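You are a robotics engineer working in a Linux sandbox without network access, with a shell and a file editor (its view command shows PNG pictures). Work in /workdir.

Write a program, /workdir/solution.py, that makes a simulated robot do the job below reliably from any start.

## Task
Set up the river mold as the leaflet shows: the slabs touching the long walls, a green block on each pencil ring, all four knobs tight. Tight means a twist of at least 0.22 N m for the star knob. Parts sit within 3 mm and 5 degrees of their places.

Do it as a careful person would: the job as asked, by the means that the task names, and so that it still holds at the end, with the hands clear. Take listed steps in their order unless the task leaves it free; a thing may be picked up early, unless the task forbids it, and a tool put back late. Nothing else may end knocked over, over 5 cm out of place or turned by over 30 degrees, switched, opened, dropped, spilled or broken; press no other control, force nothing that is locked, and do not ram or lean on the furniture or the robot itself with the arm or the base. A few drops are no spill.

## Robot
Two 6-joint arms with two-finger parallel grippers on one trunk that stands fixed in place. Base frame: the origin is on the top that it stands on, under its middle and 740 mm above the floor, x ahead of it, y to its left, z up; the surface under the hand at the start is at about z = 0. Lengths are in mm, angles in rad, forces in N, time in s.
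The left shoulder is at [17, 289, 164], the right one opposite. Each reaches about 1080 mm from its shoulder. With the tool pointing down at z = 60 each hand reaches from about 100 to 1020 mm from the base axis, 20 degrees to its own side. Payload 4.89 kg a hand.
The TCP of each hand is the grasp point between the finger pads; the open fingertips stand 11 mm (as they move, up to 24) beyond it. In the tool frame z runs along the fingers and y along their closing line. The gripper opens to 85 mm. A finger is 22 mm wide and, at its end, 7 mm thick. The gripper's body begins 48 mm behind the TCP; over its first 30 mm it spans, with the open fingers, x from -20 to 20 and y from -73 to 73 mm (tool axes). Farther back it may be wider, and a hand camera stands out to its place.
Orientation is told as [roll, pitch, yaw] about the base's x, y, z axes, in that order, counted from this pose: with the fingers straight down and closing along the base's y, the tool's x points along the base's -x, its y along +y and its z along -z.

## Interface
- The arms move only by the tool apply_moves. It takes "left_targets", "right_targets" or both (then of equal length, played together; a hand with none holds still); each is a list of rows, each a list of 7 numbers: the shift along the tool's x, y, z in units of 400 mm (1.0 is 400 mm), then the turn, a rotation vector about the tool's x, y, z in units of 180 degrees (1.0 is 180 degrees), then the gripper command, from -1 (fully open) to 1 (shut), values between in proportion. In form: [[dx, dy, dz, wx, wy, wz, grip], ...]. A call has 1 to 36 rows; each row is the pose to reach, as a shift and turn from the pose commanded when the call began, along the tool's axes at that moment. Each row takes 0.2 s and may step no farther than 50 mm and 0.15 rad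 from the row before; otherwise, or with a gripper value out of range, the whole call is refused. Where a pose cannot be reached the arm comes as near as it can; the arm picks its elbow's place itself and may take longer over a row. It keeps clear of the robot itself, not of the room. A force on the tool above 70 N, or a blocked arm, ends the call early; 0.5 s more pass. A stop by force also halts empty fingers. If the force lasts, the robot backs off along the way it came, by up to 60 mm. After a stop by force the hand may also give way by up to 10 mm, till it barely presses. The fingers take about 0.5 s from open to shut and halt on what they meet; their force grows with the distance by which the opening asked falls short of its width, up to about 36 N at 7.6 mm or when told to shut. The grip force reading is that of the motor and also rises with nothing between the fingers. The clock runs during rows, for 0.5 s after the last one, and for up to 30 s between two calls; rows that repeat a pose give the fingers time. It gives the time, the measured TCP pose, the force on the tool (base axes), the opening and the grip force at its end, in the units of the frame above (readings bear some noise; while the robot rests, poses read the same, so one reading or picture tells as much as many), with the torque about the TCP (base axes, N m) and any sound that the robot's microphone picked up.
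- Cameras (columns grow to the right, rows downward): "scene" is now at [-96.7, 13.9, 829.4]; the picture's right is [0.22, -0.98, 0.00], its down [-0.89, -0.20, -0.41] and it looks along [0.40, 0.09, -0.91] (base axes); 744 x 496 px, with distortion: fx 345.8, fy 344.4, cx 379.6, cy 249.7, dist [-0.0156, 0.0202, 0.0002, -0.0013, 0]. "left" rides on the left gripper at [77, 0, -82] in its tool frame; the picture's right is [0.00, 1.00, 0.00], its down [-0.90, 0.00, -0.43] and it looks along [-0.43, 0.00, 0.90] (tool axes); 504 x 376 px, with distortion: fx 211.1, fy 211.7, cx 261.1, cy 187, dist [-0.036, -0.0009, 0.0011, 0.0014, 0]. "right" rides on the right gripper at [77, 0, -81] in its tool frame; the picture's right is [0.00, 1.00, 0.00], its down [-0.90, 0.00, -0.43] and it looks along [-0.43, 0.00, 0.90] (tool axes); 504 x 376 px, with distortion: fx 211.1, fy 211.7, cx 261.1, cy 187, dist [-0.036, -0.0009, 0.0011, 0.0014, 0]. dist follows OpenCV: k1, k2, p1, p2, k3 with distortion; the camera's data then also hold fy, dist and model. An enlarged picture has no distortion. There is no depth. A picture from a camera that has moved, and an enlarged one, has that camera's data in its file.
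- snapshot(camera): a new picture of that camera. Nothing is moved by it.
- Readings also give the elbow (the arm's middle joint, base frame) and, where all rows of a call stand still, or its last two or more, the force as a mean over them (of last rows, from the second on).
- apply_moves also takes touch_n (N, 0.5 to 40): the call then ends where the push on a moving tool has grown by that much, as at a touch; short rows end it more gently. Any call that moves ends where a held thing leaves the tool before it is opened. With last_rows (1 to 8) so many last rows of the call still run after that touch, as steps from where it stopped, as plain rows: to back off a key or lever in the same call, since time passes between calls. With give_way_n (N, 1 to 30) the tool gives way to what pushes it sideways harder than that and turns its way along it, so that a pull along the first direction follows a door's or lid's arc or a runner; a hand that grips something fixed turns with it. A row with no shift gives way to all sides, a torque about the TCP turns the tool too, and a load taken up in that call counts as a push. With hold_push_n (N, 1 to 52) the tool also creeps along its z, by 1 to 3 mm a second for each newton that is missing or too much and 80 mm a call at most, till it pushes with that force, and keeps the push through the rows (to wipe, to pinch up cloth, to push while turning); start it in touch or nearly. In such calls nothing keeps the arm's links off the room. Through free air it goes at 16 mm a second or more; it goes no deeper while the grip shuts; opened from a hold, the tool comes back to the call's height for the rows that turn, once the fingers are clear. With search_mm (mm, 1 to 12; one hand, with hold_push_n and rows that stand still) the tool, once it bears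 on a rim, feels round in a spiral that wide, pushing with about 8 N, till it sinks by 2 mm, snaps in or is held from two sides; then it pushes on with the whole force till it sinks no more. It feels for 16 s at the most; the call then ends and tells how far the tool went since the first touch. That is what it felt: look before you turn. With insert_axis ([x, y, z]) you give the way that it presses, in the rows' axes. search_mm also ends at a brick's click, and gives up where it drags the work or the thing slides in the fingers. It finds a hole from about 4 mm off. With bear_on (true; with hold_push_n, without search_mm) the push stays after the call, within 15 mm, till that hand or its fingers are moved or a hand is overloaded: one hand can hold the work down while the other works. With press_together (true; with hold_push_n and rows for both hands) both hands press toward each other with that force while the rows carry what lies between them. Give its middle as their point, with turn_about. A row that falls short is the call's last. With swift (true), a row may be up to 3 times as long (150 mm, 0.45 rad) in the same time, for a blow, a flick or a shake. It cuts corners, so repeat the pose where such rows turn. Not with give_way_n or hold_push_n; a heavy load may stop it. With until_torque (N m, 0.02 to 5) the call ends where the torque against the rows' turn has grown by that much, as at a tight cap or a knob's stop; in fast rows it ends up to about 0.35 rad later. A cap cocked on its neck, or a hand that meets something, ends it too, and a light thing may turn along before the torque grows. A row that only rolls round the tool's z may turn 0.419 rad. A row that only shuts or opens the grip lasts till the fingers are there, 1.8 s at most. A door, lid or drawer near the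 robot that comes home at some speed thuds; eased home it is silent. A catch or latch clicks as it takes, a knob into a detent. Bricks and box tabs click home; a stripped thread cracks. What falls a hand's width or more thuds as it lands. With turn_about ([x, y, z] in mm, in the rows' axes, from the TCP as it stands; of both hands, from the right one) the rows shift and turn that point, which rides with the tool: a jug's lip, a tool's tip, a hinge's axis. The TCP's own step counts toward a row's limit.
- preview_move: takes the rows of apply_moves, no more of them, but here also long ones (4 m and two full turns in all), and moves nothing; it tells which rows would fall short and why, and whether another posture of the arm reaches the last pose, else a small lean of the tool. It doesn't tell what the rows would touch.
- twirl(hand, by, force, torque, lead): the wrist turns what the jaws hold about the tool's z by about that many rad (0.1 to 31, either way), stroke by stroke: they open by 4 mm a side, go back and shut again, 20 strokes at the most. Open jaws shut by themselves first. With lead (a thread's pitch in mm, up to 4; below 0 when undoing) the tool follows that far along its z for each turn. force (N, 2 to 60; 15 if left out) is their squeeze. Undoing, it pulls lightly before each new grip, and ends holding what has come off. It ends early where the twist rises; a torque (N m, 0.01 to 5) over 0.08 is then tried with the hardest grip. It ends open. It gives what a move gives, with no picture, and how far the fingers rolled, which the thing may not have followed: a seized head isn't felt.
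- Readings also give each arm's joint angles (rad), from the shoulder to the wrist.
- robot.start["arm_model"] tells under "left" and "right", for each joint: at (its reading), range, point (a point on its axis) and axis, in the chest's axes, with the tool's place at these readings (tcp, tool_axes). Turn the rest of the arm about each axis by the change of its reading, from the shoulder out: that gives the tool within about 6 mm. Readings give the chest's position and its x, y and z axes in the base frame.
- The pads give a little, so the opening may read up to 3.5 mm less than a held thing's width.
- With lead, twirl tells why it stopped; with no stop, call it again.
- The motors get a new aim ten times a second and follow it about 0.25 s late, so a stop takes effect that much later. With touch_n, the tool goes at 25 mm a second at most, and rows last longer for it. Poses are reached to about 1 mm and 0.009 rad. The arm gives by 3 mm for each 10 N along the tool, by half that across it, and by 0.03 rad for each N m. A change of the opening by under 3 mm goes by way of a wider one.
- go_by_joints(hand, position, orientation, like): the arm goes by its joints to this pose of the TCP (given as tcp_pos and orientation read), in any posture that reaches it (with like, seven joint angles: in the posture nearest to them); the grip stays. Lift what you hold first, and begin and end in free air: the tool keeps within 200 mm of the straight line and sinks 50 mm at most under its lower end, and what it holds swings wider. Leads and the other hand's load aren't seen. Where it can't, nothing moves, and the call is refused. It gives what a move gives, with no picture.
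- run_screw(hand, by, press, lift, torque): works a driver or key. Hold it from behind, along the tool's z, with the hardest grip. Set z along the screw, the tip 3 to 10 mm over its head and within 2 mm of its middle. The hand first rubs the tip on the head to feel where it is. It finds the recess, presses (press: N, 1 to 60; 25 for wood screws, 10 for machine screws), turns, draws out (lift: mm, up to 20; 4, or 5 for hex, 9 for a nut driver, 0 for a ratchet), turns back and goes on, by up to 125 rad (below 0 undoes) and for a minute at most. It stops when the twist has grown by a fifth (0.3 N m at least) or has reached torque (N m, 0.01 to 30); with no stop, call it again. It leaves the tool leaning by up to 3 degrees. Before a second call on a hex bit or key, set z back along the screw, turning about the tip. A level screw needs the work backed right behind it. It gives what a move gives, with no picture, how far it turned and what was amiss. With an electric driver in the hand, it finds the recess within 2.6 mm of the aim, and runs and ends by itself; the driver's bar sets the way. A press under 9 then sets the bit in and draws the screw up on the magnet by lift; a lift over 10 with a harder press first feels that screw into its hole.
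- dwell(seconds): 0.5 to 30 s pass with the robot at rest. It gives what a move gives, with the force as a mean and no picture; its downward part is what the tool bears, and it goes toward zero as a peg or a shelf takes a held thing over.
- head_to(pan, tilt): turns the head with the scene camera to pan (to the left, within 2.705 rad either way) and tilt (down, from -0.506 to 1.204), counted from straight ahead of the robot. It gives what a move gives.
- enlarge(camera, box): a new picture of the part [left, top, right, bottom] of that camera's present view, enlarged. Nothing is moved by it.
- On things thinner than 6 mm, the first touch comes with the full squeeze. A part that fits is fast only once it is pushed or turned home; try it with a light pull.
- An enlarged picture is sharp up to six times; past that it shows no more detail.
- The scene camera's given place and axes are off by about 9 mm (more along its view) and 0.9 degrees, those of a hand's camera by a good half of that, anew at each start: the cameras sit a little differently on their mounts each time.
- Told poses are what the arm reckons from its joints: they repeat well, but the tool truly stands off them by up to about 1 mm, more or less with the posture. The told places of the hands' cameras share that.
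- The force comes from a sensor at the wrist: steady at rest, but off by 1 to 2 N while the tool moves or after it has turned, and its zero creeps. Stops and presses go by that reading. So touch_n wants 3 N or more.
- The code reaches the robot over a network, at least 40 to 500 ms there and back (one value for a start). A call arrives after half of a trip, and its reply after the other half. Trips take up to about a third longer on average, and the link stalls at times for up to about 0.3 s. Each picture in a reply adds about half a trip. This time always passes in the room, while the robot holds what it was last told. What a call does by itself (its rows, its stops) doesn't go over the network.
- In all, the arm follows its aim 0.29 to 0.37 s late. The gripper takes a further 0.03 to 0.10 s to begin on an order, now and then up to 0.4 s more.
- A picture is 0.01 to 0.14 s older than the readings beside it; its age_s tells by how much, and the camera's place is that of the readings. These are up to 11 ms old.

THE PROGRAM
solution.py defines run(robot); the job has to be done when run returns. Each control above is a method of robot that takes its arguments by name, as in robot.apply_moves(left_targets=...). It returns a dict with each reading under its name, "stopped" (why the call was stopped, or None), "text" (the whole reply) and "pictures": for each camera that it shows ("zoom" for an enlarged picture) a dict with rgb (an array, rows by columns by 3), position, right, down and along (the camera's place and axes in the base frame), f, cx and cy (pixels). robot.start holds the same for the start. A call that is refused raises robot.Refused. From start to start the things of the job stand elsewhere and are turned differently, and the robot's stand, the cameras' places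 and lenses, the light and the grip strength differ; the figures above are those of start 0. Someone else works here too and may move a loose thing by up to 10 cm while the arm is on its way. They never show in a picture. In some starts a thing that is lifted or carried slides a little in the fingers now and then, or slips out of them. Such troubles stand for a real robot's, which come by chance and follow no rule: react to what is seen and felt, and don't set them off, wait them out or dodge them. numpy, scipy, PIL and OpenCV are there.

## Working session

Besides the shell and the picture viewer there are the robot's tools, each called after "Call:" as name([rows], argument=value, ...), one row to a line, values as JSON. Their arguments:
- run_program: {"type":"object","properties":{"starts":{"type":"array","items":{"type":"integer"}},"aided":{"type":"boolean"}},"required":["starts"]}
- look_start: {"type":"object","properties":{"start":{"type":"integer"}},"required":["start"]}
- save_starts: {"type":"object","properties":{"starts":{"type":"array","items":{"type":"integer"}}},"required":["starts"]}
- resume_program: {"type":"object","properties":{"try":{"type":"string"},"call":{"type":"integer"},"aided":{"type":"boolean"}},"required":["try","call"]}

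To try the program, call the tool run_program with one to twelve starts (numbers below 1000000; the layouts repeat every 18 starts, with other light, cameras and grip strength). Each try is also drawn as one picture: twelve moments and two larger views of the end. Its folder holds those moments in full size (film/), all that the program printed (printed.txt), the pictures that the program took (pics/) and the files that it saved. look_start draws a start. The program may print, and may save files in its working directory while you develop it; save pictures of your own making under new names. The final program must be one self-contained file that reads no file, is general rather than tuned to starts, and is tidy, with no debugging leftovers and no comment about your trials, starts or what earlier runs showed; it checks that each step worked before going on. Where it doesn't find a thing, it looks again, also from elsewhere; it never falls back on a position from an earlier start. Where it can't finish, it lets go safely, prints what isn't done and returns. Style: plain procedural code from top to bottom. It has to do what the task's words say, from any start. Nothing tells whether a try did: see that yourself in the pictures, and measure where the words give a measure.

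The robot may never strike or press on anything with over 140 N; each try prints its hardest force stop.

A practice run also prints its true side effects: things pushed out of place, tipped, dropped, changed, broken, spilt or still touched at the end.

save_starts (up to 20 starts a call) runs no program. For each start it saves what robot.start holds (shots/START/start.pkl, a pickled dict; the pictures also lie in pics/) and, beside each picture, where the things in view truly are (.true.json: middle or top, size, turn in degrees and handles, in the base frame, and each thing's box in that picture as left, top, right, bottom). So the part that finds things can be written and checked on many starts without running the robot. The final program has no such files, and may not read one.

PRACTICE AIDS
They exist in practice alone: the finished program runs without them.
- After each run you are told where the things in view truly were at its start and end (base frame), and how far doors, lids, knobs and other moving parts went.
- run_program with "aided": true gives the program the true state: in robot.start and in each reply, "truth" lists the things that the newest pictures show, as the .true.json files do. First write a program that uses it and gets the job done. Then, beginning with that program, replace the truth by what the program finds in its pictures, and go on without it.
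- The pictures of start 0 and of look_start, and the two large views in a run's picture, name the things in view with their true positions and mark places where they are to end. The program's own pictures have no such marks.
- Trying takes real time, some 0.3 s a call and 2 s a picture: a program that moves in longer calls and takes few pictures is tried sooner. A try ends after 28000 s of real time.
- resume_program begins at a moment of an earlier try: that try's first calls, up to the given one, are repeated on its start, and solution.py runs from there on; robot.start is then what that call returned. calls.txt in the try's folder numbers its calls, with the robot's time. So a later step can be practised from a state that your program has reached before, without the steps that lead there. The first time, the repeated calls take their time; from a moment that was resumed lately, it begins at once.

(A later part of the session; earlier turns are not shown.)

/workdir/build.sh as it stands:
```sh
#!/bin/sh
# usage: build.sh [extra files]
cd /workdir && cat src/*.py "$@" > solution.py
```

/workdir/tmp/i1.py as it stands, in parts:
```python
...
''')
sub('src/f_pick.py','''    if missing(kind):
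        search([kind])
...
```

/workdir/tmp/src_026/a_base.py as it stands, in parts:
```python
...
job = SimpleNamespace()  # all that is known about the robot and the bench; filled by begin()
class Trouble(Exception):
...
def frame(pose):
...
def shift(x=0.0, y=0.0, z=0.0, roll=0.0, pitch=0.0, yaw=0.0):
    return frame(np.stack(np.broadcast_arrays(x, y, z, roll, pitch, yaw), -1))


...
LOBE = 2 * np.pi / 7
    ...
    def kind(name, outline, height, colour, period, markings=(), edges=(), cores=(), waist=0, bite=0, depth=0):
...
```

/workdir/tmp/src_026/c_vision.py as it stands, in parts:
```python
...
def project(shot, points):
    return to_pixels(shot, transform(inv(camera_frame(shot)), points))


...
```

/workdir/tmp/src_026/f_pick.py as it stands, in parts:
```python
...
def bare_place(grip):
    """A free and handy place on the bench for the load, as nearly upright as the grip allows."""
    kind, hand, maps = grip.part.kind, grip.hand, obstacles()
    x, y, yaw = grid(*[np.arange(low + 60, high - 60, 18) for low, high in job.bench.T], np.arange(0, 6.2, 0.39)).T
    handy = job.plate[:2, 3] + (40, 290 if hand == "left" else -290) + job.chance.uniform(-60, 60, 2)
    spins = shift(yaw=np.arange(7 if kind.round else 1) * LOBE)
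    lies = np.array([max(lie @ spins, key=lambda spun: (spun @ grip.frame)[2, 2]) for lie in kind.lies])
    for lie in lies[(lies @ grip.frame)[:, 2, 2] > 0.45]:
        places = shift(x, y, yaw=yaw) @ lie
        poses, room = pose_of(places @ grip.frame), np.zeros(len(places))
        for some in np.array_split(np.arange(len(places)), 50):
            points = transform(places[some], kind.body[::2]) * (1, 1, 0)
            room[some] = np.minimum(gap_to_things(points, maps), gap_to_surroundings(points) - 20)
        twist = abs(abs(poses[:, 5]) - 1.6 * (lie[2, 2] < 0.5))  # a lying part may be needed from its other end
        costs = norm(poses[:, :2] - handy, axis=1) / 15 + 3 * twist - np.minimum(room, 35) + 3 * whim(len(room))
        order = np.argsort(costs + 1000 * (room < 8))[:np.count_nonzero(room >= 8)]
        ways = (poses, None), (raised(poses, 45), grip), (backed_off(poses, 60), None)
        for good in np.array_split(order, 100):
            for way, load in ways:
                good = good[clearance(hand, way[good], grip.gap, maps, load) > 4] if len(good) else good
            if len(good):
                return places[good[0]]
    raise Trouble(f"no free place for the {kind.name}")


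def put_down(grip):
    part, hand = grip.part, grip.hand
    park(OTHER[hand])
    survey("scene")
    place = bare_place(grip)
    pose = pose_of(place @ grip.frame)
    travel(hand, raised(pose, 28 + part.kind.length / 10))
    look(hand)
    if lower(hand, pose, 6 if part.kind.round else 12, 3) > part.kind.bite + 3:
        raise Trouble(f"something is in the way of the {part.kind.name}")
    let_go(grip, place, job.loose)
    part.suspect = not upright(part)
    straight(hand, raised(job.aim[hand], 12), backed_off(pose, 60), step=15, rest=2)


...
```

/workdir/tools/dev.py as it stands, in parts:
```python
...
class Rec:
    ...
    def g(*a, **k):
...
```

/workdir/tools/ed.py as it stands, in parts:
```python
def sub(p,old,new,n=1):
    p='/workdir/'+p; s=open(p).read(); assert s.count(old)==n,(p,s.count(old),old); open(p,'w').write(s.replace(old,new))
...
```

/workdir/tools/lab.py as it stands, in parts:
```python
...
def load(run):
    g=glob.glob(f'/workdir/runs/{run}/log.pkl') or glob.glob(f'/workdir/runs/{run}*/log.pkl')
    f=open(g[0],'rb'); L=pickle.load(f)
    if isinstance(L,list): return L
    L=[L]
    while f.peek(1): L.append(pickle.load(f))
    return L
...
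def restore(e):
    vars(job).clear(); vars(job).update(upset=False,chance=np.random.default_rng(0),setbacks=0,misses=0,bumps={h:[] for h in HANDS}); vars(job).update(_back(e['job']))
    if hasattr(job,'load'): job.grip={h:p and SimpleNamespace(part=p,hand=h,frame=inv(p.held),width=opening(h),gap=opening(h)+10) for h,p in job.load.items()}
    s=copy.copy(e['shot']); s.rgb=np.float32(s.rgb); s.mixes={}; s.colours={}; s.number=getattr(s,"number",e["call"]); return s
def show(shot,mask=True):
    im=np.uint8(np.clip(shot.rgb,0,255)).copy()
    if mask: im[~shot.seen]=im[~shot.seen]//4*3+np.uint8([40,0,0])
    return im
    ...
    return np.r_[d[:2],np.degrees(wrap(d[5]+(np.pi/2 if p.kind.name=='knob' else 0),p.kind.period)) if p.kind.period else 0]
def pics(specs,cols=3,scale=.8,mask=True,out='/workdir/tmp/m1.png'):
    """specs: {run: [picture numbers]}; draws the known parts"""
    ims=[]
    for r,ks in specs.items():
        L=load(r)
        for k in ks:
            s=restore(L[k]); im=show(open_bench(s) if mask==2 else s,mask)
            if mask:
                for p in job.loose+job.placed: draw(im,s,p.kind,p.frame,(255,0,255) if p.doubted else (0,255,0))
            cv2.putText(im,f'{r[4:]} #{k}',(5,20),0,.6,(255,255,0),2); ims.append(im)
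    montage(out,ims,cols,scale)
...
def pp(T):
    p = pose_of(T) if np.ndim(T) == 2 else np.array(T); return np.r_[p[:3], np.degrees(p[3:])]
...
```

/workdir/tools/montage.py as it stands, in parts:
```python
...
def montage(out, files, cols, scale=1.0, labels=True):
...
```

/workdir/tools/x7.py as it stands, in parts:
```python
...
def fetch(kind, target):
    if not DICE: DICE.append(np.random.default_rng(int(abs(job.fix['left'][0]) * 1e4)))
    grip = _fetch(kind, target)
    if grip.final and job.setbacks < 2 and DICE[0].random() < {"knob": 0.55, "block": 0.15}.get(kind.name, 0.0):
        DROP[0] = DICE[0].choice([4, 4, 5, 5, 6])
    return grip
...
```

Call:
run_program(starts=[76,77,78,79,80,81,82,83,84,85], aided=true)

```text
start 76: the program ran to its end; ended at 1645 s after 694 calls; force stops 0; side effects: none; picture: runs/026_start76/film.png
truly, at the start (base frame, mm): walnut slab middle [293.0, 304.0, 10.0], turned 5.0 degrees; long wall middle [403.0, 476.0, 22.0], turned -5.0 degrees; short wall middle [466.0, -409.0, 22.0], turned 81.0 degrees; clamp bar middle [485.0, -275.0, 7.0], turned -87.0 degrees; walnut slab middle [373.0, 400.0, 10.0], turned 0.0 degrees; long wall middle [431.0, 585.0, 22.0], turned -20.0 degrees; short wall middle [448.0, -175.0, 22.0], turned -90.0 degrees; clamp bar middle [468.0, -328.0, 7.0], turned -91.0 degrees; hold-down block middle [285.0, -165.0, 12.0], turned -169.0 degrees; hold-down block middle [610.0, -201.0, 12.0], turned 177.0 degrees; hold-down block middle [140.0, 97.0, 12.0], turned -147.0 degrees; hold-down block middle [170.0, 45.0, 12.0], turned 3.0 degrees; star knob middle [423.0, -131.0, 10.0], turned 173.0 degrees; star knob middle [100.0, -169.0, 10.0], turned -78.0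 degrees; leaflet middle [615.0, 81.0, 133.0], turned -96.0 degrees
truly, at the end (base frame, mm): walnut slab middle [324.0, 89.0, 28.0], turned 90.0 degrees; long wall middle [454.0, 90.0, 40.0], turned -90.0 degrees; short wall middle [369.0, -46.0, 40.0], turned 90.0 degrees; clamp bar middle [368.0, 21.0, 69.0], turned -90.0 degrees; walnut slab middle [412.0, 92.0, 28.0], turned -90.0 degrees; long wall middle [282.0, 90.0, 40.0], turned 90.0 degrees; short wall middle [369.0, 226.0, 40.0], turned -90.0 degrees; clamp bar middle [368.0, 161.0, 69.0], turned -90.0 degrees; hold-down block middle [314.0, 159.0, 50.0], turned -166.0 degrees; hold-down block middle [422.0, 162.0, 50.0], turned -179.0 degrees; hold-down block middle [315.0, 19.0, 50.0], turned -137.0 degrees; hold-down block middle [422.0, 23.0, 50.0], turned 33.0 degrees; star knob middle [463.0, -320.0, 10.0], turned -6.0 degrees; star knob middle [371.0, -213.0, 10.0], turned -98.0 degrees; star knob middle [283.0, 160.0, 93.0], turned -117.0 degrees; star knob middle [212.0, -64.0, 10.0], turned 37.0 degrees
real 2655 cpu 424 pictures 262 MB 382
Not in place: knob, knob, knob
Setback: the right hand stopped on its way: let go on purpose
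Setback: the right hand stopped on its way: let go on purpose
Setback: the right hand stopped on its way: let go on purpose
Setback: the block isn't where it was

start 77: the program ran to its end; ended at 832 s after 437 calls; force stops 0; side effects: none; picture: runs/026_start77/film.png
truly, at the start (base frame, mm): walnut slab middle [283.0, 315.0, 10.0], turned 0.0 degrees; long wall middle [526.0, 485.0, 22.0], turned 4.0 degrees; short wall middle [402.0, -111.0, 22.0], turned -82.0 degrees; clamp bar middle [573.0, -256.0, 7.0], turned -86.0 degrees; walnut slab middle [354.0, 409.0, 10.0], turned 1.0 degrees; long wall middle [412.0, 574.0, 22.0], turned -170.0 degrees; short wall middle [410.0, -161.0, 22.0], turned -85.0 degrees; clamp bar middle [453.0, -327.0, 7.0], turned -90.0 degrees; hold-down block middle [498.0, 81.0, 12.0], turned -128.0 degrees; hold-down block middle [356.0, -209.0, 12.0], turned 170.0 degrees; hold-down block middle [415.0, -247.0, 12.0], turned 84.0 degrees; hold-down block middle [198.0, 104.0, 12.0], turned -125.0 degrees; star knob middle [231.0, -246.0, 10.0], turned 133.0 degrees; star knob middle [334.0, -438.0, 10.0], turned -64.0 degrees; star knob middle [420.0, -417.0, 10.0], turned -131.0 degrees; leaflet middle [639.0, 127.0, 133.0], turned -90.0 degrees
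truly, at the end (base frame, mm): walnut slab middle [412.0, 91.0, 28.0], turned -90.0 degrees; long wall middle [454.0, 90.0, 40.0], turned -90.0 degrees; short wall middle [369.0, -46.0, 40.0], turned -90.0 degrees; clamp bar middle [368.0, 20.0, 69.0], turned -90.0 degrees; walnut slab middle [324.0, 89.0, 28.0], turned 90.0 degrees; long wall middle [282.0, 90.0, 40.0], turned 90.0 degrees; short wall middle [369.0, 227.0, 40.0], turned -90.0 degrees; clamp bar middle [368.0, 161.0, 69.0], turned -90.0 degrees; hold-down block middle [421.0, 161.0, 50.0], turned -5.0 degrees; hold-down block middle [421.0, 22.0, 50.0], turned 170.0 degrees; hold-down block middle [314.0, 158.0, 50.0], turned 89.0 degrees; hold-down block middle [315.0, 19.0, 50.0], turned -120.0 degrees; star knob middle [283.0, 160.0, 93.0], turned 137.0 degrees; star knob middle [453.0, 20.0, 93.0], turned -139.0 degrees; star knob middle [453.0, 160.0, 93.0], turned -138.0 degrees; star knob middle [283.0, 20.0, 93.0], turned -169.0 degrees
real 1274 cpu 90 pictures 170 MB 397
The mold is set up.
Setback: the bar isn't where it was
Setback: a block was hemmed in
Setback: the right hand stopped on its way: let go on purpose

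start 78: the program ran to its end; ended at 2093 s after 886 calls; force stops 0; side effects: none; picture: runs/026_start78/film.png
truly, at the start (base frame, mm): walnut slab middle [373.0, 310.0, 10.0], turned 0.0 degrees; long wall middle [455.0, 471.0, 22.0], turned 5.0 degrees; short wall middle [473.0, -98.0, 22.0], turned -85.0 degrees; clamp bar middle [462.0, -269.0, 7.0], turned -90.0 degrees; walnut slab middle [373.0, 400.0, 10.0], turned 0.0 degrees; long wall middle [357.0, 590.0, 22.0], turned -172.0 degrees; short wall middle [534.0, -193.0, 22.0], turned 117.0 degrees; clamp bar middle [584.0, -381.0, 7.0], turned 80.0 degrees; hold-down block middle [314.0, -155.0, 12.0], turned 92.0 degrees; hold-down block middle [111.0, 11.0, 12.0], turned -81.0 degrees; hold-down block middle [286.0, -259.0, 12.0], turned 4.0 degrees; hold-down block middle [184.0, 137.0, 12.0], turned -163.0 degrees; star knob middle [227.0, -156.0, 10.0], turned -151.0 degrees; star knob middle [268.0, -391.0, 10.0], turned 127.0 degrees; star knob middle [382.0, -199.0, 10.0], turned -15.0 degrees; leaflet middle [647.0, 149.0, 133.0], turned -90.0 degrees
truly, at the end (base frame, mm): walnut slab middle [412.0, 91.0, 28.0], turned -90.0 degrees; long wall middle [454.0, 90.0, 40.0], turned -90.0 degrees; short wall middle [369.0, -46.0, 40.0], turned -90.0 degrees; clamp bar middle [369.0, 160.0, 69.0], turned -90.0 degrees; walnut slab middle [324.0, 89.0, 28.0], turned 90.0 degrees; long wall middle [282.0, 90.0, 40.0], turned 90.0 degrees; short wall middle [369.0, 226.0, 40.0], turned 90.0 degrees; clamp bar middle [368.0, 20.0, 69.0], turned 90.0 degrees; hold-down block middle [315.0, 158.0, 50.0], turned 88.0 degrees; hold-down block middle [422.0, 21.0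, 50.0], turned -71.0 degrees; hold-down block middle [315.0, 19.0, 50.0], turned 8.0 degrees; hold-down block middle [422.0, 162.0, 50.0], turned -13.0 degrees; star knob middle [463.0, -140.0, 10.0], turned 1.0 degrees; star knob middle [453.0, 160.0, 93.0], turned 87.0 degrees; star knob middle [283.0, 20.0, 93.0], turned 41.0 degrees; star knob middle [283.0, 160.0, 93.0], turned -15.0 degrees
truly, parts that move: brown mailer right front ear turns from 90 (shut) to 0 (open) degrees: -0 at the start, -0 to -0 on the way, -0 at the end
real 3261 cpu 485 pictures 348 MB 572
Not in place: knob
Setback: the right hand stopped on its way: let go on purpose
Setback: a knob was hemmed in
Setback: a knob was hemmed in
Setback: the knob isn't where it was
Setback: the right hand stopped on its way: let go on purpose
Setback: the right hand stopped on its way: let go on purpose
Setback: the block isn't where it was
Setback: the right han

start 79: the program ran to its end; ended at 1169 s after 553 calls; force stops 0; side effects: none; picture: runs/026_start79/film.png
truly, at the start (base frame, mm): walnut slab middle [398.0, 311.0, 10.0], turned -1.0 degrees; long wall middle [303.0, 497.0, 22.0], turned 9.0 degrees; short wall middle [166.0, -87.0, 22.0], turned -3.0 degrees; clamp bar middle [490.0, -267.0, 7.0], turned -82.0 degrees; walnut slab middle [383.0, 405.0, 10.0], turned 0.0 degrees; long wall middle [416.0, 604.0, 22.0], turned -167.0 degrees; short wall middle [641.0, -154.0, 22.0], turned 65.0 degrees; clamp bar middle [469.0, -333.0, 7.0], turned -88.0 degrees; hold-down block middle [281.0, -151.0, 12.0], turned -109.0 degrees; hold-down block middle [331.0, -271.0, 12.0], turned -144.0 degrees; hold-down block middle [215.0, -186.0, 12.0],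 turned -5.0 degrees; hold-down block middle [195.0, 102.0, 12.0], turned -100.0 degrees; star knob middle [61.0, -292.0, 10.0], turned -154.0 degrees; star knob middle [68.0, -178.0, 10.0], turned -88.0 degrees; star knob middle [441.0, -137.0, 10.0], turned -126.0 degrees; star knob middle [242.0, -391.0, 10.0], turned 145.0 degrees
truly, at the end (base frame, mm): walnut slab middle [324.0, 89.0, 28.0], turned 90.0 degrees; long wall middle [454.0, 90.0, 40.0], turned -90.0 degrees; short wall middle [368.0, -46.0, 40.0], turned 90.0 degrees; clamp bar middle [367.0, 20.0, 69.0], turned -90.0 degrees; walnut slab middle [412.0, 92.0, 28.0], turned -90.0 degrees; long wall middle [282.0, 90.0, 40.0], turned 90.0 degrees; short wall middle [368.0, 227.0, 40.0], turned 90.0 degrees; clamp bar middle [368.0, 160.0, 69.0], turned -90.0 degrees; hold-down block middle [422.0, 22.0, 50.0], turned -107.0 degrees; hold-down block middle [314.0, 159.0, 50.0], turned 55.0 degrees; hold-down block middle [422.0, 162.0, 50.0], turned -92.0 degrees; hold-down block middle [314.0, 20.0, 50.0], turned -106.0 degrees; star knob middle [283.0, 20.0, 93.0], turned 136.0 degrees; star knob middle [283.0, 160.0, 93.0], turned -107.0 degrees; star knob middle [453.0, 20.0, 93.0], turned -67.0 degrees; star knob middle [453.0, 160.0, 93.0], turned 38.0 degrees
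real 1662 cpu 157 pictures 204 MB 442
The mold is set up.
Setback: a knob was hemmed in
Setback: no way for the right hand to [460. 158. 149.]
Setback: the right hand stopped on its way: let go on purpose
Setback: the right hand stopped on its way: let go on purpose
Setback: the right hand stopped on its way: let go on purpose

start 80: the program ran to its end; ended at 1885 s after 811 calls; force stops 0; side effects: none; picture: runs/026_start80/film.png
truly, at the start (base frame, mm): walnut slab middle [242.0, 306.0, 10.0], turned 4.0 degrees; long wall middle [339.0, 578.0, 22.0], turned -8.0 degrees; short wall middle [454.0, -130.0, 22.0], turned -93.0 degrees; clamp bar middle [494.0, -279.0, 7.0], turned -84.0 degrees; walnut slab middle [304.0, 412.0, 10.0], turned 1.0 degrees; long wall middle [311.0, 486.0, 22.0], turned -175.0 degrees; short wall middle [445.0, -191.0, 22.0], turned 71.0 degrees; clamp bar middle [469.0, -380.0, 7.0], turned -114.0 degrees; hold-down block middle [228.0, -257.0, 12.0], turned 132.0 degrees; hold-down block middle [227.0, -153.0, 12.0], turned 155.0 degrees; star knob middle [198.0, 78.0, 10.0], turned 177.0 degrees; star knob middle [209.0, -80.0, 10.0], turned -19.0 degrees; star knob middle [129.0, -177.0, 10.0], turned 107.0 degrees; star knob middle [316.0, -252.0, 10.0], turned -132.0 degrees; leaflet middle [608.0, 120.0, 133.0], turned -93.0 degrees
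truly, at the end (base frame, mm): 
real 3034 cpu 499 pictures 324 MB 473
Not in place: knob
Setback: the knob isn't where it was
Setback: the right hand stopped on its way: let go on purpose
Setback: the right hand stopped on its way: let go on purpose
Setback: the right hand stopped on its way: let go on purpose
Setback: the right hand stopped on its way: let go on purpose

start 81: the program ran to its end; ended at 1768 s after 755 calls; force stops 0; side effects: none; picture: runs/026_start81/film.png
truly, at the start (base frame, mm): walnut slab middle [366.0, 307.0, 10.0], turned 1.0 degrees; long wall middle [374.0, 502.0, 22.0], turned -8.0 degrees; short wall middle [411.0, -149.0, 22.0], turned 86.0 degrees; clamp bar middle [498.0, -269.0, 7.0], turned -87.0 degrees; walnut slab middle [340.0, 419.0, 10.0], turned 2.0 degrees; long wall middle [267.0, 620.0, 22.0], turned -8.0 degrees; short wall middle [368.0, -430.0, 22.0], turned 162.0 degrees; clamp bar middle [453.0, -327.0, 7.0], turned -90.0 degrees; hold-down block middle [197.0, 13.0, 12.0], turned -36.0 degrees; hold-down block middle [309.0, -312.0, 12.0], turned -4.0 degrees; hold-down block middle [240.0, -206.0, 12.0], turned -26.0 degrees; hold-down block middle [53.0, -278.0, 12.0], turned -58.0 degrees; star knob middle [369.0, -208.0, 10.0], turned 151.0 degrees; star knob middle [479.0, -458.0, 10.0], turned -164.0 degrees; star knob middle [304.0, -210.0, 10.0], turned 162.0 degrees; star knob middle [533.0, -145.0, 10.0], turned 56.0 degrees
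truly, at the end (base frame, mm): 
truly, parts that move: brown mailer right inner wall turns from 90 (shut) to 0 (open) degrees: 0 at the start, 0 to 0 on the way, 0 at the end; brown mailer right wall top turns from 90 (shut) to 0 (open) degrees: 0 at the start, 0 to 0 on the way, 0 at the end
real 2770 cpu 461 pictures 291 MB 481
Not in place: knob, knob
Setback: the right hand stopped on its way: let go on purpose
Setback: the right hand stopped on its way: let go on purpose
Setback: the right hand stopped on its way: let go on purpose

start 82: the program ran to its end; ended at 2448 s after 998 calls; force stops 0; side effects: none; picture: runs/026_start82/film.png
truly, at the start (base frame, mm): walnut slab middle [358.0, 307.0, 10.0], turned 0.0 degrees; long wall middle [483.0, 477.0, 22.0], turned 2.0 degrees; short wall middle [161.0, 77.0, 22.0], turned 13.0 degrees; clamp bar middle [454.0, -275.0, 7.0], turned 91.0 degrees; walnut slab middle [350.0, 396.0, 10.0], turned -5.0 degrees; long wall middle [329.0, 604.0, 22.0], turned -151.0 degrees; short wall middle [520.0, -172.0, 22.0], turned -113.0 degrees; clamp bar middle [538.0, -386.0, 7.0], turned -125.0 degrees; hold-down block middle [536.0, -91.0, 12.0], turned 109.0 degrees; hold-down block middle [143.0, -292.0, 12.0], turned -86.0 degrees; hold-down block middle [310.0, -381.0, 12.0], turned 94.0 degrees; hold-down block middle [244.0, -319.0, 12.0], turned -85.0 degrees; star knob middle [47.0, -220.0, 10.0], turned 41.0 degrees; star knob middle [185.0, -87.0, 10.0], turned -74.0 degrees; star knob middle [390.0, -140.0, 10.0], turned -178.0 degrees; star knob middle [266.0, -202.0, 10.0], turned -152.0 degrees
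truly, at the end (base frame, mm): walnut slab middle [412.0, 92.0, 28.0], turned -90.0 degrees; long wall middle [454.0, 90.0, 40.0], turned -90.0 degrees; short wall middle [369.0, -46.0, 40.0], turned 90.0 degrees; clamp bar middle [368.0, 161.0, 69.0], turned 90.0 degrees; walnut slab middle [324.0, 89.0, 28.0], turned 90.0 degrees; long wall middle [282.0, 90.0, 40.0], turned 90.0 degrees; short wall middle [368.0, 227.0, 40.0], turned -90.0 degrees; clamp bar middle [368.0, 21.0, 69.0], turned -90.0 degrees; hold-down block middle [421.0, 22.0, 50.0], turned -160.0 degrees; hold-down block middle [422.0, 162.0, 50.0], turned -140.0 degrees; hold-down block middle [314.0, 159.0, 50.0], turned 142.0 degrees; hold-down block middle [314.0, 19.0, 50.0], turned -117.0 degrees; star knob middle [283.0, 20.0, 93.0], turned 39.0 degrees; star knob middle [367.0, -23.0, 36.0], turned 17.0 degrees; star knob middle [453.0, 160.0, 93.0], turned 114.0 degrees; star knob middle [283.0, 160.0, 93.0], turned -139.0 degrees
truly, parts that move: brown mailer right inner wall turns from 90 (shut) to 0 (open) degrees: 0 at the start, 0 to 0 on the way, 0 at the end
real 3869 cpu 775 pictures 510 MB 373
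Not in place: knob
Setback: given up
Setback: given up
Setback: given up
Setback: given up
Setback: given up
Setback: given up
Setback: given up
Setback: given up
Setback: given up
Setback: given up
Setback: given up
Setback: given up
Setback: no knob is to be found
Setback: no knob is to be found
Setback: a knob was hemmed in
Setback: a knob was hemmed in
Set

start 83: the program ran to its end; ended at 1722 s after 762 calls; force stops 0; side effects: none; picture: runs/026_start83/film.png
truly, at the start (base frame, mm): walnut slab middle [353.0, 314.0, 10.0], turned 3.0 degrees; long wall middle [375.0, 474.0, 22.0], turned 0.0 degrees; short wall middle [430.0, -110.0, 22.0], turned -93.0 degrees; clamp bar middle [385.0, -256.0, 7.0], turned -86.0 degrees; walnut slab middle [395.0, 410.0, 10.0], turned 0.0 degrees; long wall middle [419.0, 565.0, 22.0], turned 15.0 degrees; short wall middle [400.0, -196.0, 22.0], turned -90.0 degrees; clamp bar middle [450.0, -395.0, 7.0], turned 132.0 degrees; hold-down block middle [239.0, -287.0, 12.0], turned 34.0 degrees; hold-down block middle [151.0, 1.0, 12.0], turned 6.0 degrees; hold-down block middle [103.0, -219.0, 12.0], turned 37.0 degrees; hold-down block middle [420.0, -154.0, 12.0], turned 171.0 degrees; star knob middle [276.0, -131.0, 10.0], turned -77.0 degrees; star knob middle [89.0, -32.0, 10.0], turned 38.0 degrees; star knob middle [309.0, -347.0, 10.0], turned 103.0 degrees; leaflet middle [632.0, 113.0, 133.0], turned -92.0 degrees
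truly, at the end (base frame, mm): 
real 2739 cpu 439 pictures 293 MB 421
Not in place: knob
Setback: the right hand stopped on its way: let go on purpose
Setback: the right hand stopped on its way: let go on purpose
Setback: the right hand stopped on its way: let go on purpose
Setback: the right hand stopped on its way: let go on purpose
Setback: the right hand stopped on its way: let go on purpose

start 84: the program ran to its end; ended at 621 s after 361 calls; force stops 0; side effects: none; picture: runs/026_start84/film.png
truly, at the start (base frame, mm): walnut slab middle [237.0, 313.0, 10.0], turned 177.0 degrees; long wall middle [429.0, 497.0, 22.0], turned 0.0 degrees; short wall middle [430.0, -142.0, 22.0], turned -69.0 degrees; clamp bar middle [417.0, -275.0, 7.0], turned -97.0 degrees; walnut slab middle [347.0, 410.0, 10.0], turned 4.0 degrees; short wall middle [525.0, -216.0, 22.0], turned -83.0 degrees; clamp bar middle [485.0, -405.0, 7.0], turned 108.0 degrees; hold-down block middle [160.0, 48.0, 12.0], turned -47.0 degrees; hold-down block middle [171.0, -253.0, 12.0], turned 135.0 degrees; hold-down block middle [314.0, -142.0, 12.0], turned -69.0 degrees; hold-down block middle [261.0, -308.0, 12.0], turned -175.0 degrees; star knob middle [250.0, -431.0, 10.0], turned 53.0 degrees; star knob middle [45.0, -133.0, 10.0], turned -174.0 degrees; star knob middle [152.0, -160.0, 10.0], turned -143.0 degrees; star knob middle [21.0, -224.0, 10.0], turned -37.0 degrees; leaflet middle [647.0, 208.0, 133.0], turned -91.0 degrees
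truly, at the end (base frame, mm): walnut slab middle [324.0, 89.0, 28.0], turned 90.0 degrees; long wall middle [454.0, 90.0, 40.0], turned -90.0 degrees; short wall middle [368.0, -46.0, 40.0], turned -90.0 degrees; clamp bar middle [368.0, 160.0, 69.0], turned -90.0 degrees; walnut slab middle [412.0, 92.0, 28.0], turned -90.0 degrees; long wall middle [282.0, 90.0, 40.0], turned 90.0 degrees; short wall middle [368.0, 227.0, 40.0], turned -90.0 degrees; clamp bar middle [367.0, 20.0, 69.0], turned 90.0 degrees; hold-down block middle [314.0, 19.0, 50.0], turned -15.0 degrees; hold-down block middle [314.0, 159.0, 50.0], turned -73.0 degrees; hold-down block middle [422.0, 21.0, 50.0], turned -173.0 degrees; star knob middle [453.0, 160.0, 93.0], turned 15.0 degrees; star knob middle [283.0, 20.0, 93.0], turned 137.0 degrees; star knob middle [283.0, 160.0, 93.0], turned -139.0 degrees; star knob middle [453.0, 20.0, 93.0], turned -89.0 degrees; leaflet middle [647.0, 208.0, 133.0], turned -91.0 degrees
real 918 cpu 52 pictures 130 MB 244
The mold is set up.
Setback: the slab has slid in the fingers

start 85: the program ran to its end; ended at 1952 s after 899 calls; force stops 0; side effects: mould knob2 on the floor; picture: runs/026_start85/film.png
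truly, at the start (base frame, mm): walnut slab middle [345.0, 314.0, 10.0], turned 4.0 degrees; long wall middle [342.0, 480.0, 22.0], turned 2.0 degrees; short wall middle [473.0, -424.0, 22.0], turned -103.0 degrees; clamp bar middle [384.0, -273.0, 7.0], turned 76.0 degrees; walnut slab middle [422.0, 411.0, 10.0], turned 2.0 degrees; long wall middle [323.0, 601.0, 22.0], turned -6.0 degrees; short wall middle [427.0, -114.0, 22.0], turned 114.0 degrees; clamp bar middle [367.0, -355.0, 7.0], turned 94.0 degrees; hold-down block middle [142.0, -66.0, 12.0], turned -42.0 degrees; hold-down block middle [145.0, 2.0, 12.0], turned 51.0 degrees; hold-down block middle [474.0, -192.0, 12.0], turned 144.0 degrees; hold-down block middle [273.0, -183.0, 12.0], turned -77.0 degrees; star knob middle [96.0, -264.0, 10.0], turned -29.0 degrees; star knob middle [238.0, -111.0, 10.0], turned -66.0 degrees; star knob middle [176.0, -176.0, 10.0], turned 42.0 degrees; star knob middle [320.0, -430.0, 10.0], turned 7.0 degrees
truly, at the end (base frame, mm): walnut slab middle [324.0, 89.0, 28.0], turned 90.0 degrees; long wall middle [454.0, 90.0, 40.0], turned -90.0 degrees; short wall middle [368.0, -46.0, 40.0], turned -90.0 degrees; clamp bar middle [368.0, 20.0, 69.0], turned 90.0 degrees; walnut slab middle [412.0, 92.0, 28.0], turned -90.0 degrees; long wall middle [282.0, 90.0, 40.0], turned 90.0 degrees; short wall middle [368.0, 227.0, 40.0], turned 90.0 degrees; clamp bar middle [368.0, 161.0, 69.0], turned 90.0 degrees; hold-down block middle [421.0, 162.0, 50.0], turned -55.0 degrees; hold-down block middle [422.0, 23.0, 50.0], turned 92.0 degrees; hold-down block middle [314.0, 159.0, 50.0], turned 151.0 degrees; hold-down block middle [315.0, 19.0, 50.0], turned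 -67.0 degrees; star knob middle [283.0, 20.0, 93.0], turned -117.0 degrees; star knob middle [283.0, 160.0, 93.0], turned -118.0 degrees; star knob middle [453.0, 160.0, 93.0], turned -68.0 degrees; address label middle [306.0, 832.0, 75.0], turned -90.0 degrees
truly, parts that move: brown mailer right inner wall turns from 90 (shut) to 0 (open) degrees: 0 at the start, 0 to 0 on the way, 0 at the end; brown mailer right front ear turns from 90 (shut) to 0 (open) degrees: -0 at the start, -0 to -0 on the way, -0 at the end
real 3317 cpu 634 pictures 454 MB 452
Not in place: knob
Setback: given up
Setback: given up
Setback: given up
Setback: given up
Setback: given up
Setback: given up
Setback: given up
Setback: given up
Setback: given up
Setback: given up
Setback: given up
Setback: given up
Setback: given up
Setback: given up
Setback: no knob is to be found
Setback: no knob is to be found
Setback: the right hand sto
```

```bash
cd /workdir; for r in 76 81; do ./ev 026_start$r | grep -E 'knob|==|Setback' | grep -v 'on purpose' | cut -c1-120 | head -24; done
```

```text
== /workdir/runs/026_start76
Setback: the block isn't where it was
PICK knob right [423 -131 0 0 0 31] grip [0 -0 26 0 0 -25] gap 46 final True
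TIP knob 5 [354 13 149 0 -0 3]
EXAMINE knob 1 [399 -160 9 180 0 66]
PICK knob right [100 -169 0 0 0 37] grip [1 0 26 0 8 -51] gap 46 final True
TIP knob 6 [263 -59 163 0 1 4]
EXAMINE knob 1 [212 -64 9 -180 0 -27]
PICK knob right [207 -387 0 0 0 50] grip [5 0 28 0 25 0] gap 46 final True
INSERT knob 0.5
PICK knob right [153 -311 0 0 0 18] grip [3 5 27 0 34 51] gap 46 final True
TIP knob 5 [244 -164 149 0 34 49]
EXAMINE knob 1 [56 -166 9 -180 0 123]
PICK knob right [56 -166 19 -180 0 123] grip [-5 7 -6 -180 -54 128] gap 46 final False
PUT_DOWN knob [318 -142 19 180 0 62]
EXAMINE knob 1 [318 -140 9 180 0 -144]
PICK knob right [319 -141 19 180 0 -145] grip [-1 -9 -6 180 -54 -102] gap 46 final False
PUT_DOWN knob [390 -232 19 180 0 -42]
EXAMINE knob 1 [391 -232 9 -180 0 -145]
PICK knob right [391 -232 19 -180 0 -146] grip [-6 -6 -6 -180 -54 -128] gap 46 final False
PUT_DOWN knob [336 -250 19 180 0 -64]
EXAMINE knob 1 [335 -249 9 180 0 88]
PICK knob right [336 -249 19 -180 0 88] grip [2 8 -6 -180 -54 77] gap 46 final False
PUT_DOWN knob [426 -232 19 180 0 147]
== /workdir/runs/026_start81
PICK knob right [303 -209 0 0 -0 21] grip [0 -0 26 0 0 -25] gap 46 final True
INSERT knob 0.4
PICK knob right [532 -145 0 0 0 17] grip [0 -0 26 0 0 -25] gap 46 final True
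TIP knob 4 [502 -31 149 0 0 -4]
EXAMINE knob 0 [504 140 17 -90 77 77]
EXAMINE knob 0 [72 -29 35]
EXAMINE knob 1 [509 131 10 0 0 -62]
PICK knob right [368 -207 0 0 -0 9] grip [0 0 26 0 0 25] gap 46 final True
TIP knob 4 [396 -85 149 0 0 24]
EXAMINE knob 0 [510 143 17 -90 -77 -177]
EXAMINE knob 1 [364 -182 9 180 0 168]
EXAMINE knob 1 [478 -457 9 0 -0 -99]
EXAMINE knob 1 [509 131 9 0 0 -61]
PICK knob right [510 131 0 0 0 -60] grip [-0 0 26 0 0 51] gap 46 final True
INSERT knob 0.4
PICK knob right [478 -457 0 0 0 -99] grip [-3 0 27 0 17 154] gap 46 final True
TIP knob 5 [361 -160 112 0 17 23]
EXAMINE knob 1 [389 -333 9 180 0 150]
PICK knob right [364 -182 19 -180 0 168] grip [-8 -4 -6 -180 -54 -154] gap 46 final False
PUT_DOWN knob [376 -158 19 -180 0 136]
EXAMINE knob 1 [375 -158 9 180 0 34]
PICK knob right [390 -333 19 -180 0 149] grip [-2 8 -6 180 -54 102] gap 46 final False
PUT_DOWN knob [466 -140 19 180 0 17]
```

```bash
cd /workdir && for r in 78 80 83 82 85 79 77; do ./ev 026_start$r | grep -E 'knob|==|Setback' | grep -v 'on purpose\|given up' | sed 's/ grip.*final/ /; s/knob //; s/EXAMINE/EX/; s/PUT_DOWN/PUT/; s/Setback: //' | head -34 | tr '\n' ';' | cut -c1-1100; echo; done
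```

```text
== /workdir/runs/026_start78;the slab didn't come up with the hand;the block isn't where it was;PICK right [383 -199 0 0 0 48]  True;INSERT 0.1;PICK right [227 -155 0 0 0 16]  True;TIP 5 [318 -30 148 0 0 -4];EX 1 [257 -95 9 0 -0 42];PICK right [257 -95 0 0 -0 42]  True;TIP 5 [345 17 148 0 0 38];EX 1 [278 -92 20 -44 70 139];EX 1 [278 -92 19 9 -74 -7];EX 1 [278 -92 19 -62 56 118];PICK right [287 -92 17 -62 56 117]  False;the isn't where it was;EX 1 [278 -92 19 -3 -75 5];EX 1 [278 -92 18 -58 60 121];EX 1 [278 -92 19 -60 57 120];a was hemmed in;EX 0 [260 -160 19];EX 1 [275 -102 17 -90 77 98];PICK right [268 -391 0 0 0 36]  True;INSERT -0.7;PICK right [144 -321 0 0 0 54]  True;INSERT 0.5;a was hemmed in;EX 0 [275 -172 17];EX 1 [277 -121 17 -90 77 96];PICK right [287 -120 17 -90 77 95]  False;PUT [390 -158 0 0 0 156];PICK right [391 -158 0 0 0 150]  True;TIP 4 [429 -50 148 0 0 -0];EX 1 [412 -306 9 -180 0 -113];PICK right [412 -306 19 180 0 -114]  False;

== /workdir/runs/026_start80;PICK right [209 -78 0 0 -0 45]  True;TIP 5 [253 95 133 0 0 7];EX 1 [210 1 9 0 -0 19];PICK right [316 -251 0 0 0 35]  True;TIP 4 [305 -127 148 0 0 24];EX 1 [401 -373 9 0 0 -67];PICK right [197 77 0 0 -0 36]  True;INSERT 0.2;PICK right [211 2 0 0 0 20]  True;INSERT 0.3;EX 1 [401 -373 9 0 0 137];PICK right [128 -176 0 0 0 16]  True;TIP 5 [285 29 150 0 14 11];EX 1 [164 31 9 -180 0 146];PICK right [401 -373 0 0 0 136]  True;TIP 4 [328 -122 114 0 8 -4];EX 1 [380 -254 17 -90 77 -136];PICK right [373 -246 17 -90 77 -137]  False;the isn't where it was;EX 1 [380 -255 20 -86 65 -133];PICK right [374 -248 19 -86 65 -133]  False;PUT [410 -248 0 0 0 178];PICK right [409 -248 0 0 0 178]  True;INSERT 0.4;PICK right [165 30 19 180 0 146]  False;PUT [392 -158 19 -180 0 136];EX 1 [391 -157 9 -180 0 136];PICK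 right [392 -157 19 -180 0 136]  False;PUT [374 -212 19 -180 0 -131];EX 1 [375 -211 9 180 0 -131];PICK right [375 -211 19 180 0 -131]  False;PUT [392 -158 19 180 0 158];EX 1 [392 -157 9 -180 0 106];

== /workdir/runs/026_start83;PICK right [310 -346 0 0 -0 12]  True;INSERT -0.3;PICK right [276 -129 0 0 0 38]  True;TIP 6 [375 31 148 0 0 6];EX 1 [350 -109 9 0 0 -80];PICK right [349 -109 0 0 0 -80]  True;INSERT 0.0;PICK right [90 -31 0 0 0 -0]  True;TIP 4 [288 20 150 0 25 2];EX 1 [232 109 9 -180 0 159];PICK right [154 -343 0 0 0 49]  True;INSERT 0.6;PICK right [231 109 19 180 0 159]  False;PUT [372 -180 19 -180 0 -109];EX 1 [372 -178 9 180 0 -161];PICK right [373 -179 19 180 0 -161]  False;PUT [444 -180 19 -180 0 136];EX 1 [443 -180 9 -180 0 137];PICK right [444 -180 19 -180 0 136]  False;PUT [390 -252 19 -180 0 -109];EX 1 [389 -251 9 180 0 -110];PICK right [389 -251 19 180 0 -110]  False;PUT [462 -234 19 180 0 24];EX 1 [463 -234 9 180 0 128];PICK right [462 -233 19 180 0 128]  False;PUT [408 -198 19 180 0 -62];EX 1 [406 -198 9 -180 0 91];PICK right [406 -197 19 -180 0 92]  False;PUT [354 -252 19 -180 0 176];EX 1 [355 -252 9 180 0 -29];PICK right [355 -252 19 180 0 -29]  False;PUT [444 -162 19 -180 0 -91];EX 1 [445 -160 9 180 0 -143];

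== /workdir/runs/026_start82;PICK right [265 -202 0 0 0 15]  True;INSERT 0.4;PICK right [389 -140 0 0 -0 39]  True;TIP 5 [420 10 148 0 0 -6];EX 1 [409 -106 9 0 0 -68];PICK right [408 -105 0 0 0 -68]  True;INSERT 0.5;PICK right [184 -87 0 0 0 42]  True;TIP 6 [283 19 148 0 8 2];EX 0 [475 -65 9 180 0 -50];PICK right [46 -220 0 0 -0 1]  True;TIP 5 [290 20 148 0 43 -2];EX 1 [198 -62 9 0 -0 11];PICK right [198 -62 0 0 0 11]  True;INSERT 0.2;EX 0 [473 -54 17 -90 77 -71];a was hemmed in;EX 0 [462 -66 17 -90 77 -177];EX 0 [470 -63 9 180 0 -157];EX 0 [470 168 17 -90 -77 -78];a was hemmed in;EX 0 [465 -63 9 -180 0 -25];no is to be found;EX 0 [487 -60 9 180 0 150];no is to be found;Stopped: a can't be put in its place;

== /workdir/runs/026_start85;PICK right [175 -175 0 0 -0 2]  True;TIP 4 [253 -98 133 0 1 54];EX 0 [299 -65 9 -180 0 -153];EX 0 [471 11 17 -90 -77 -95];EX 0 [479 154 17 -90 77 116];PICK right [239 -108 0 0 0 -2]  True;INSERT 0.2;PICK right [320 -428 0 0 0 19]  True;INSERT 0.6;EX 1 [460 -72 17 -90 -77 -33];EX 0 [427 -52 17 -90 77 -1];EX 0 [473 17 17 -90 77 -92];PICK right [96 -262 0 0 0 35]  True;INSERT 0.3;EX 0 [354 89 17 -90 77 105];no is to be found;EX 0 [351 -54 17 -90 77 -179];no is to be found;Stopped: a can't be put in its place;

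== /workdir/runs/026_start79;PICK right [441 -137 0 0 0 40]  True;TIP 6 [354 28 148 0 -0 -5];EX 1 [236 -402 9 0 0 43];EX 1 [254 -368 17 -90 77 -134];PICK right [67 -177 0 0 0 27]  True;INSERT 0.0;PICK right [236 -402 0 0 0 43]  True;no way for the right hand to [460 158 149];PUT [444 -180 0 0 0 -24];PICK right [443 -179 0 0 0 -24]  True;INSERT 0.1;PICK right [61 -292 0 0 0 13]  True;INSERT 0.6;a was hemmed in;EX 1 [260 -362 17 -90 -77 -138];PICK left [253 -355 17 -90 -77 -134]  False;PUT [390 369 17 -90 -77 178];EX 1 [389 360 17 -90 77 177];PICK left [390 369 17 -90 77 177]  False;PUT [426 423 17 -90 77 178];EX 1 [427 415 17 -90 -77 176];PICK left [427 425 17 -89 -77 176]  False;PUT [408 342 0 0 0 44];PICK left [410 343 0 0 -0 42]  True;INSERT 0.7;

== /workdir/runs/026_start77;a block was hemmed in;the bar isn't where it was;PICK right [230 -245 0 0 -0 42]  True;INSERT -1.4;PICK right [419 -416 0 0 0 36]  True;INSERT -0.1;PICK right [220 -313 0 0 -0 33]  True;INSERT 0.3;PICK right [333 -436 0 0 0 51]  True;INSERT 0.5;
```

```bash
cd /workdir && cat > tmp/i3.py <<'EOF'
from ed import *
sub('src/f_pick.py','''spins = shift(yaw=np.arange(7 if kind.round else 1) * LOBE)''','''spins = shift(yaw=np.arange(28 if kind.round else 1) * LOBE / 4)''')
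EOF
./py tmp/i3.py && ./build.sh && cat > tmp/i4.py <<'EOF'
from lab import *
import warnings; warnings.simplefilter('ignore')
def stream(run):
    f=open(glob.glob(f'runs/{run}/log.pkl')[0],'rb'); k=0
    while f.peek(1):
        yield k,pickle.load(f); k+=1
for r in ('026_start76','026_start79','026_start80'):
    n=0
    for k,e in stream(r):
        if e['by'][-1]=='put_down' and e['shot'].camera=='scene' and n<4:
            restore(e); g=[g for g in job.grip.values() if g][0]; n+=1
            p=bare_place(g); print(r,k,g.part.kind.name,'from',g.part.frame[2,2].round(1),'to',p[2,2].round(1),'hand',pp(p@g.frame).round())
ims=[]
for k,e in stream('026_start78'):
    if 'examine' in e['by'] or e['by'][-1]=='pick_up':
        T=[t for t in e['truth'] if t['name']=='star knob' and norm(np.subtract(t['centre'],(278,-92,19)))<8]
        if T and len(ims)<10:
            s=restore(e); c=project(s,[T[0]['centre']])[0]; 
            if not ims: print(T[0])
            M=np.float32([[3,0,120-3*c[0]],[0,3,120-3*c[1]]]); ims.append(cv2.warpAffine(np.uint8(255*(show(s,False)/255)**.6),M,(240,240),flags=cv2.INTER_CUBIC))
montage('tmp/m1.png',ims,5,1)
EOF
./py tmp/i4.py
```

```text
026_start76 143 knob from -1.0 to 0.0 hand [ 317. -157.   27.    0.  -36.   89.]
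026_start76 151 knob from -1.0 to 0.0 hand [ 408. -234.   27.    0.  -36.  -92.]
026_start76 159 knob from -1.0 to 0.0 hand [ 343. -254.   27.    0.  -36. -114.]
026_start76 167 knob from -1.0 to 0.0 hand [ 467. -211.   26.    0.  -36.  112.]
026_start79 105 block from 0.0 to 0.0 hand [ 426. -205.   28.   -0.   17.   89.]
026_start79 114 block from -0.0 to 1.0 hand [ 386. -217.   26.   -0.   54.   -5.]
026_start79 159 knob from 1.0 to 1.0 hand [ 433. -198.   27.    0.   35.    9.]
026_start79 179 knob from 0.0 to 0.0 hand [390. 354.  32.   0.  17.  88.]
026_start80 187 knob from 0.0 to 1.0 hand [ 423. -244.   25.   -0.   54.   18.]
026_start80 197 knob from -1.0 to 0.0 hand [ 393. -173.   27.   -0.  -35.   89.]
026_start80 205 knob from -1.0 to 0.0 hand [ 392. -215.   27.    0.  -36.  -92.]
026_start80 213 knob from -1.0 to 0.0 hand [ 391. -172.   27.    0.  -35.   89.]
{'name': 'star knob', 'centre': [278.0, -93.0, 18.0], 'size': [37.0, 37.0, 19.0], 'yaw': 109.0, 'tilt': 76, 'foot_top_z': [-9.0, 46.0]}
```

View /workdir/tmp/m1.png

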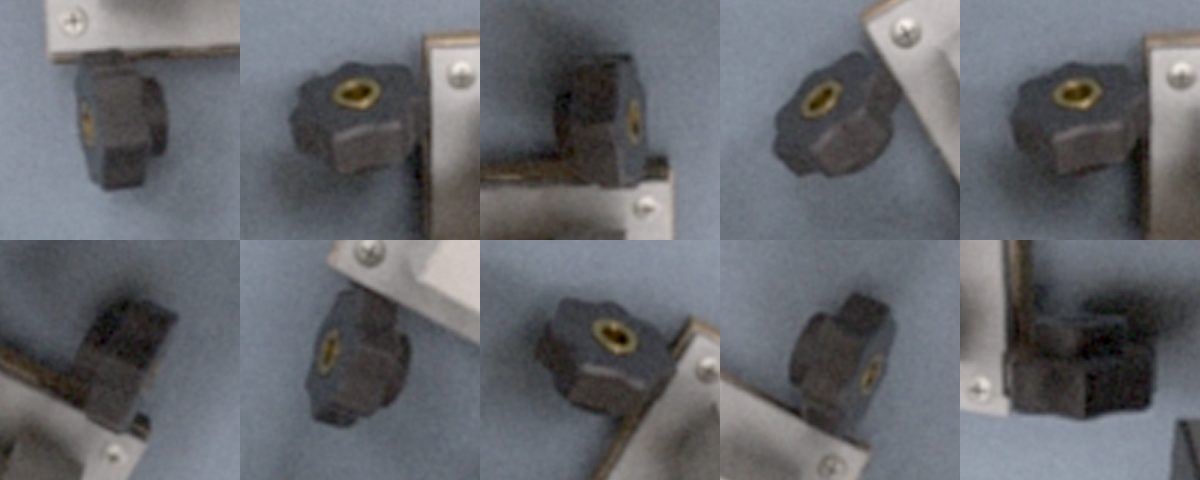

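```bash
cd /workdir && rm -f runs/02[345]_start*/log.pkl.bak; df -h /workdir | tail -1; sed -i 's/choice(\[4, 4, 5, 5, 6\])/choice([3, 4, 4, 5])/' tools/x7.py && ./build.sh tools/x7.py tools/dev.py && python -c "import solution" && cp -r src tmp/src_027
```

```text
/dev/vda        252G   28G   54G  34% /
```

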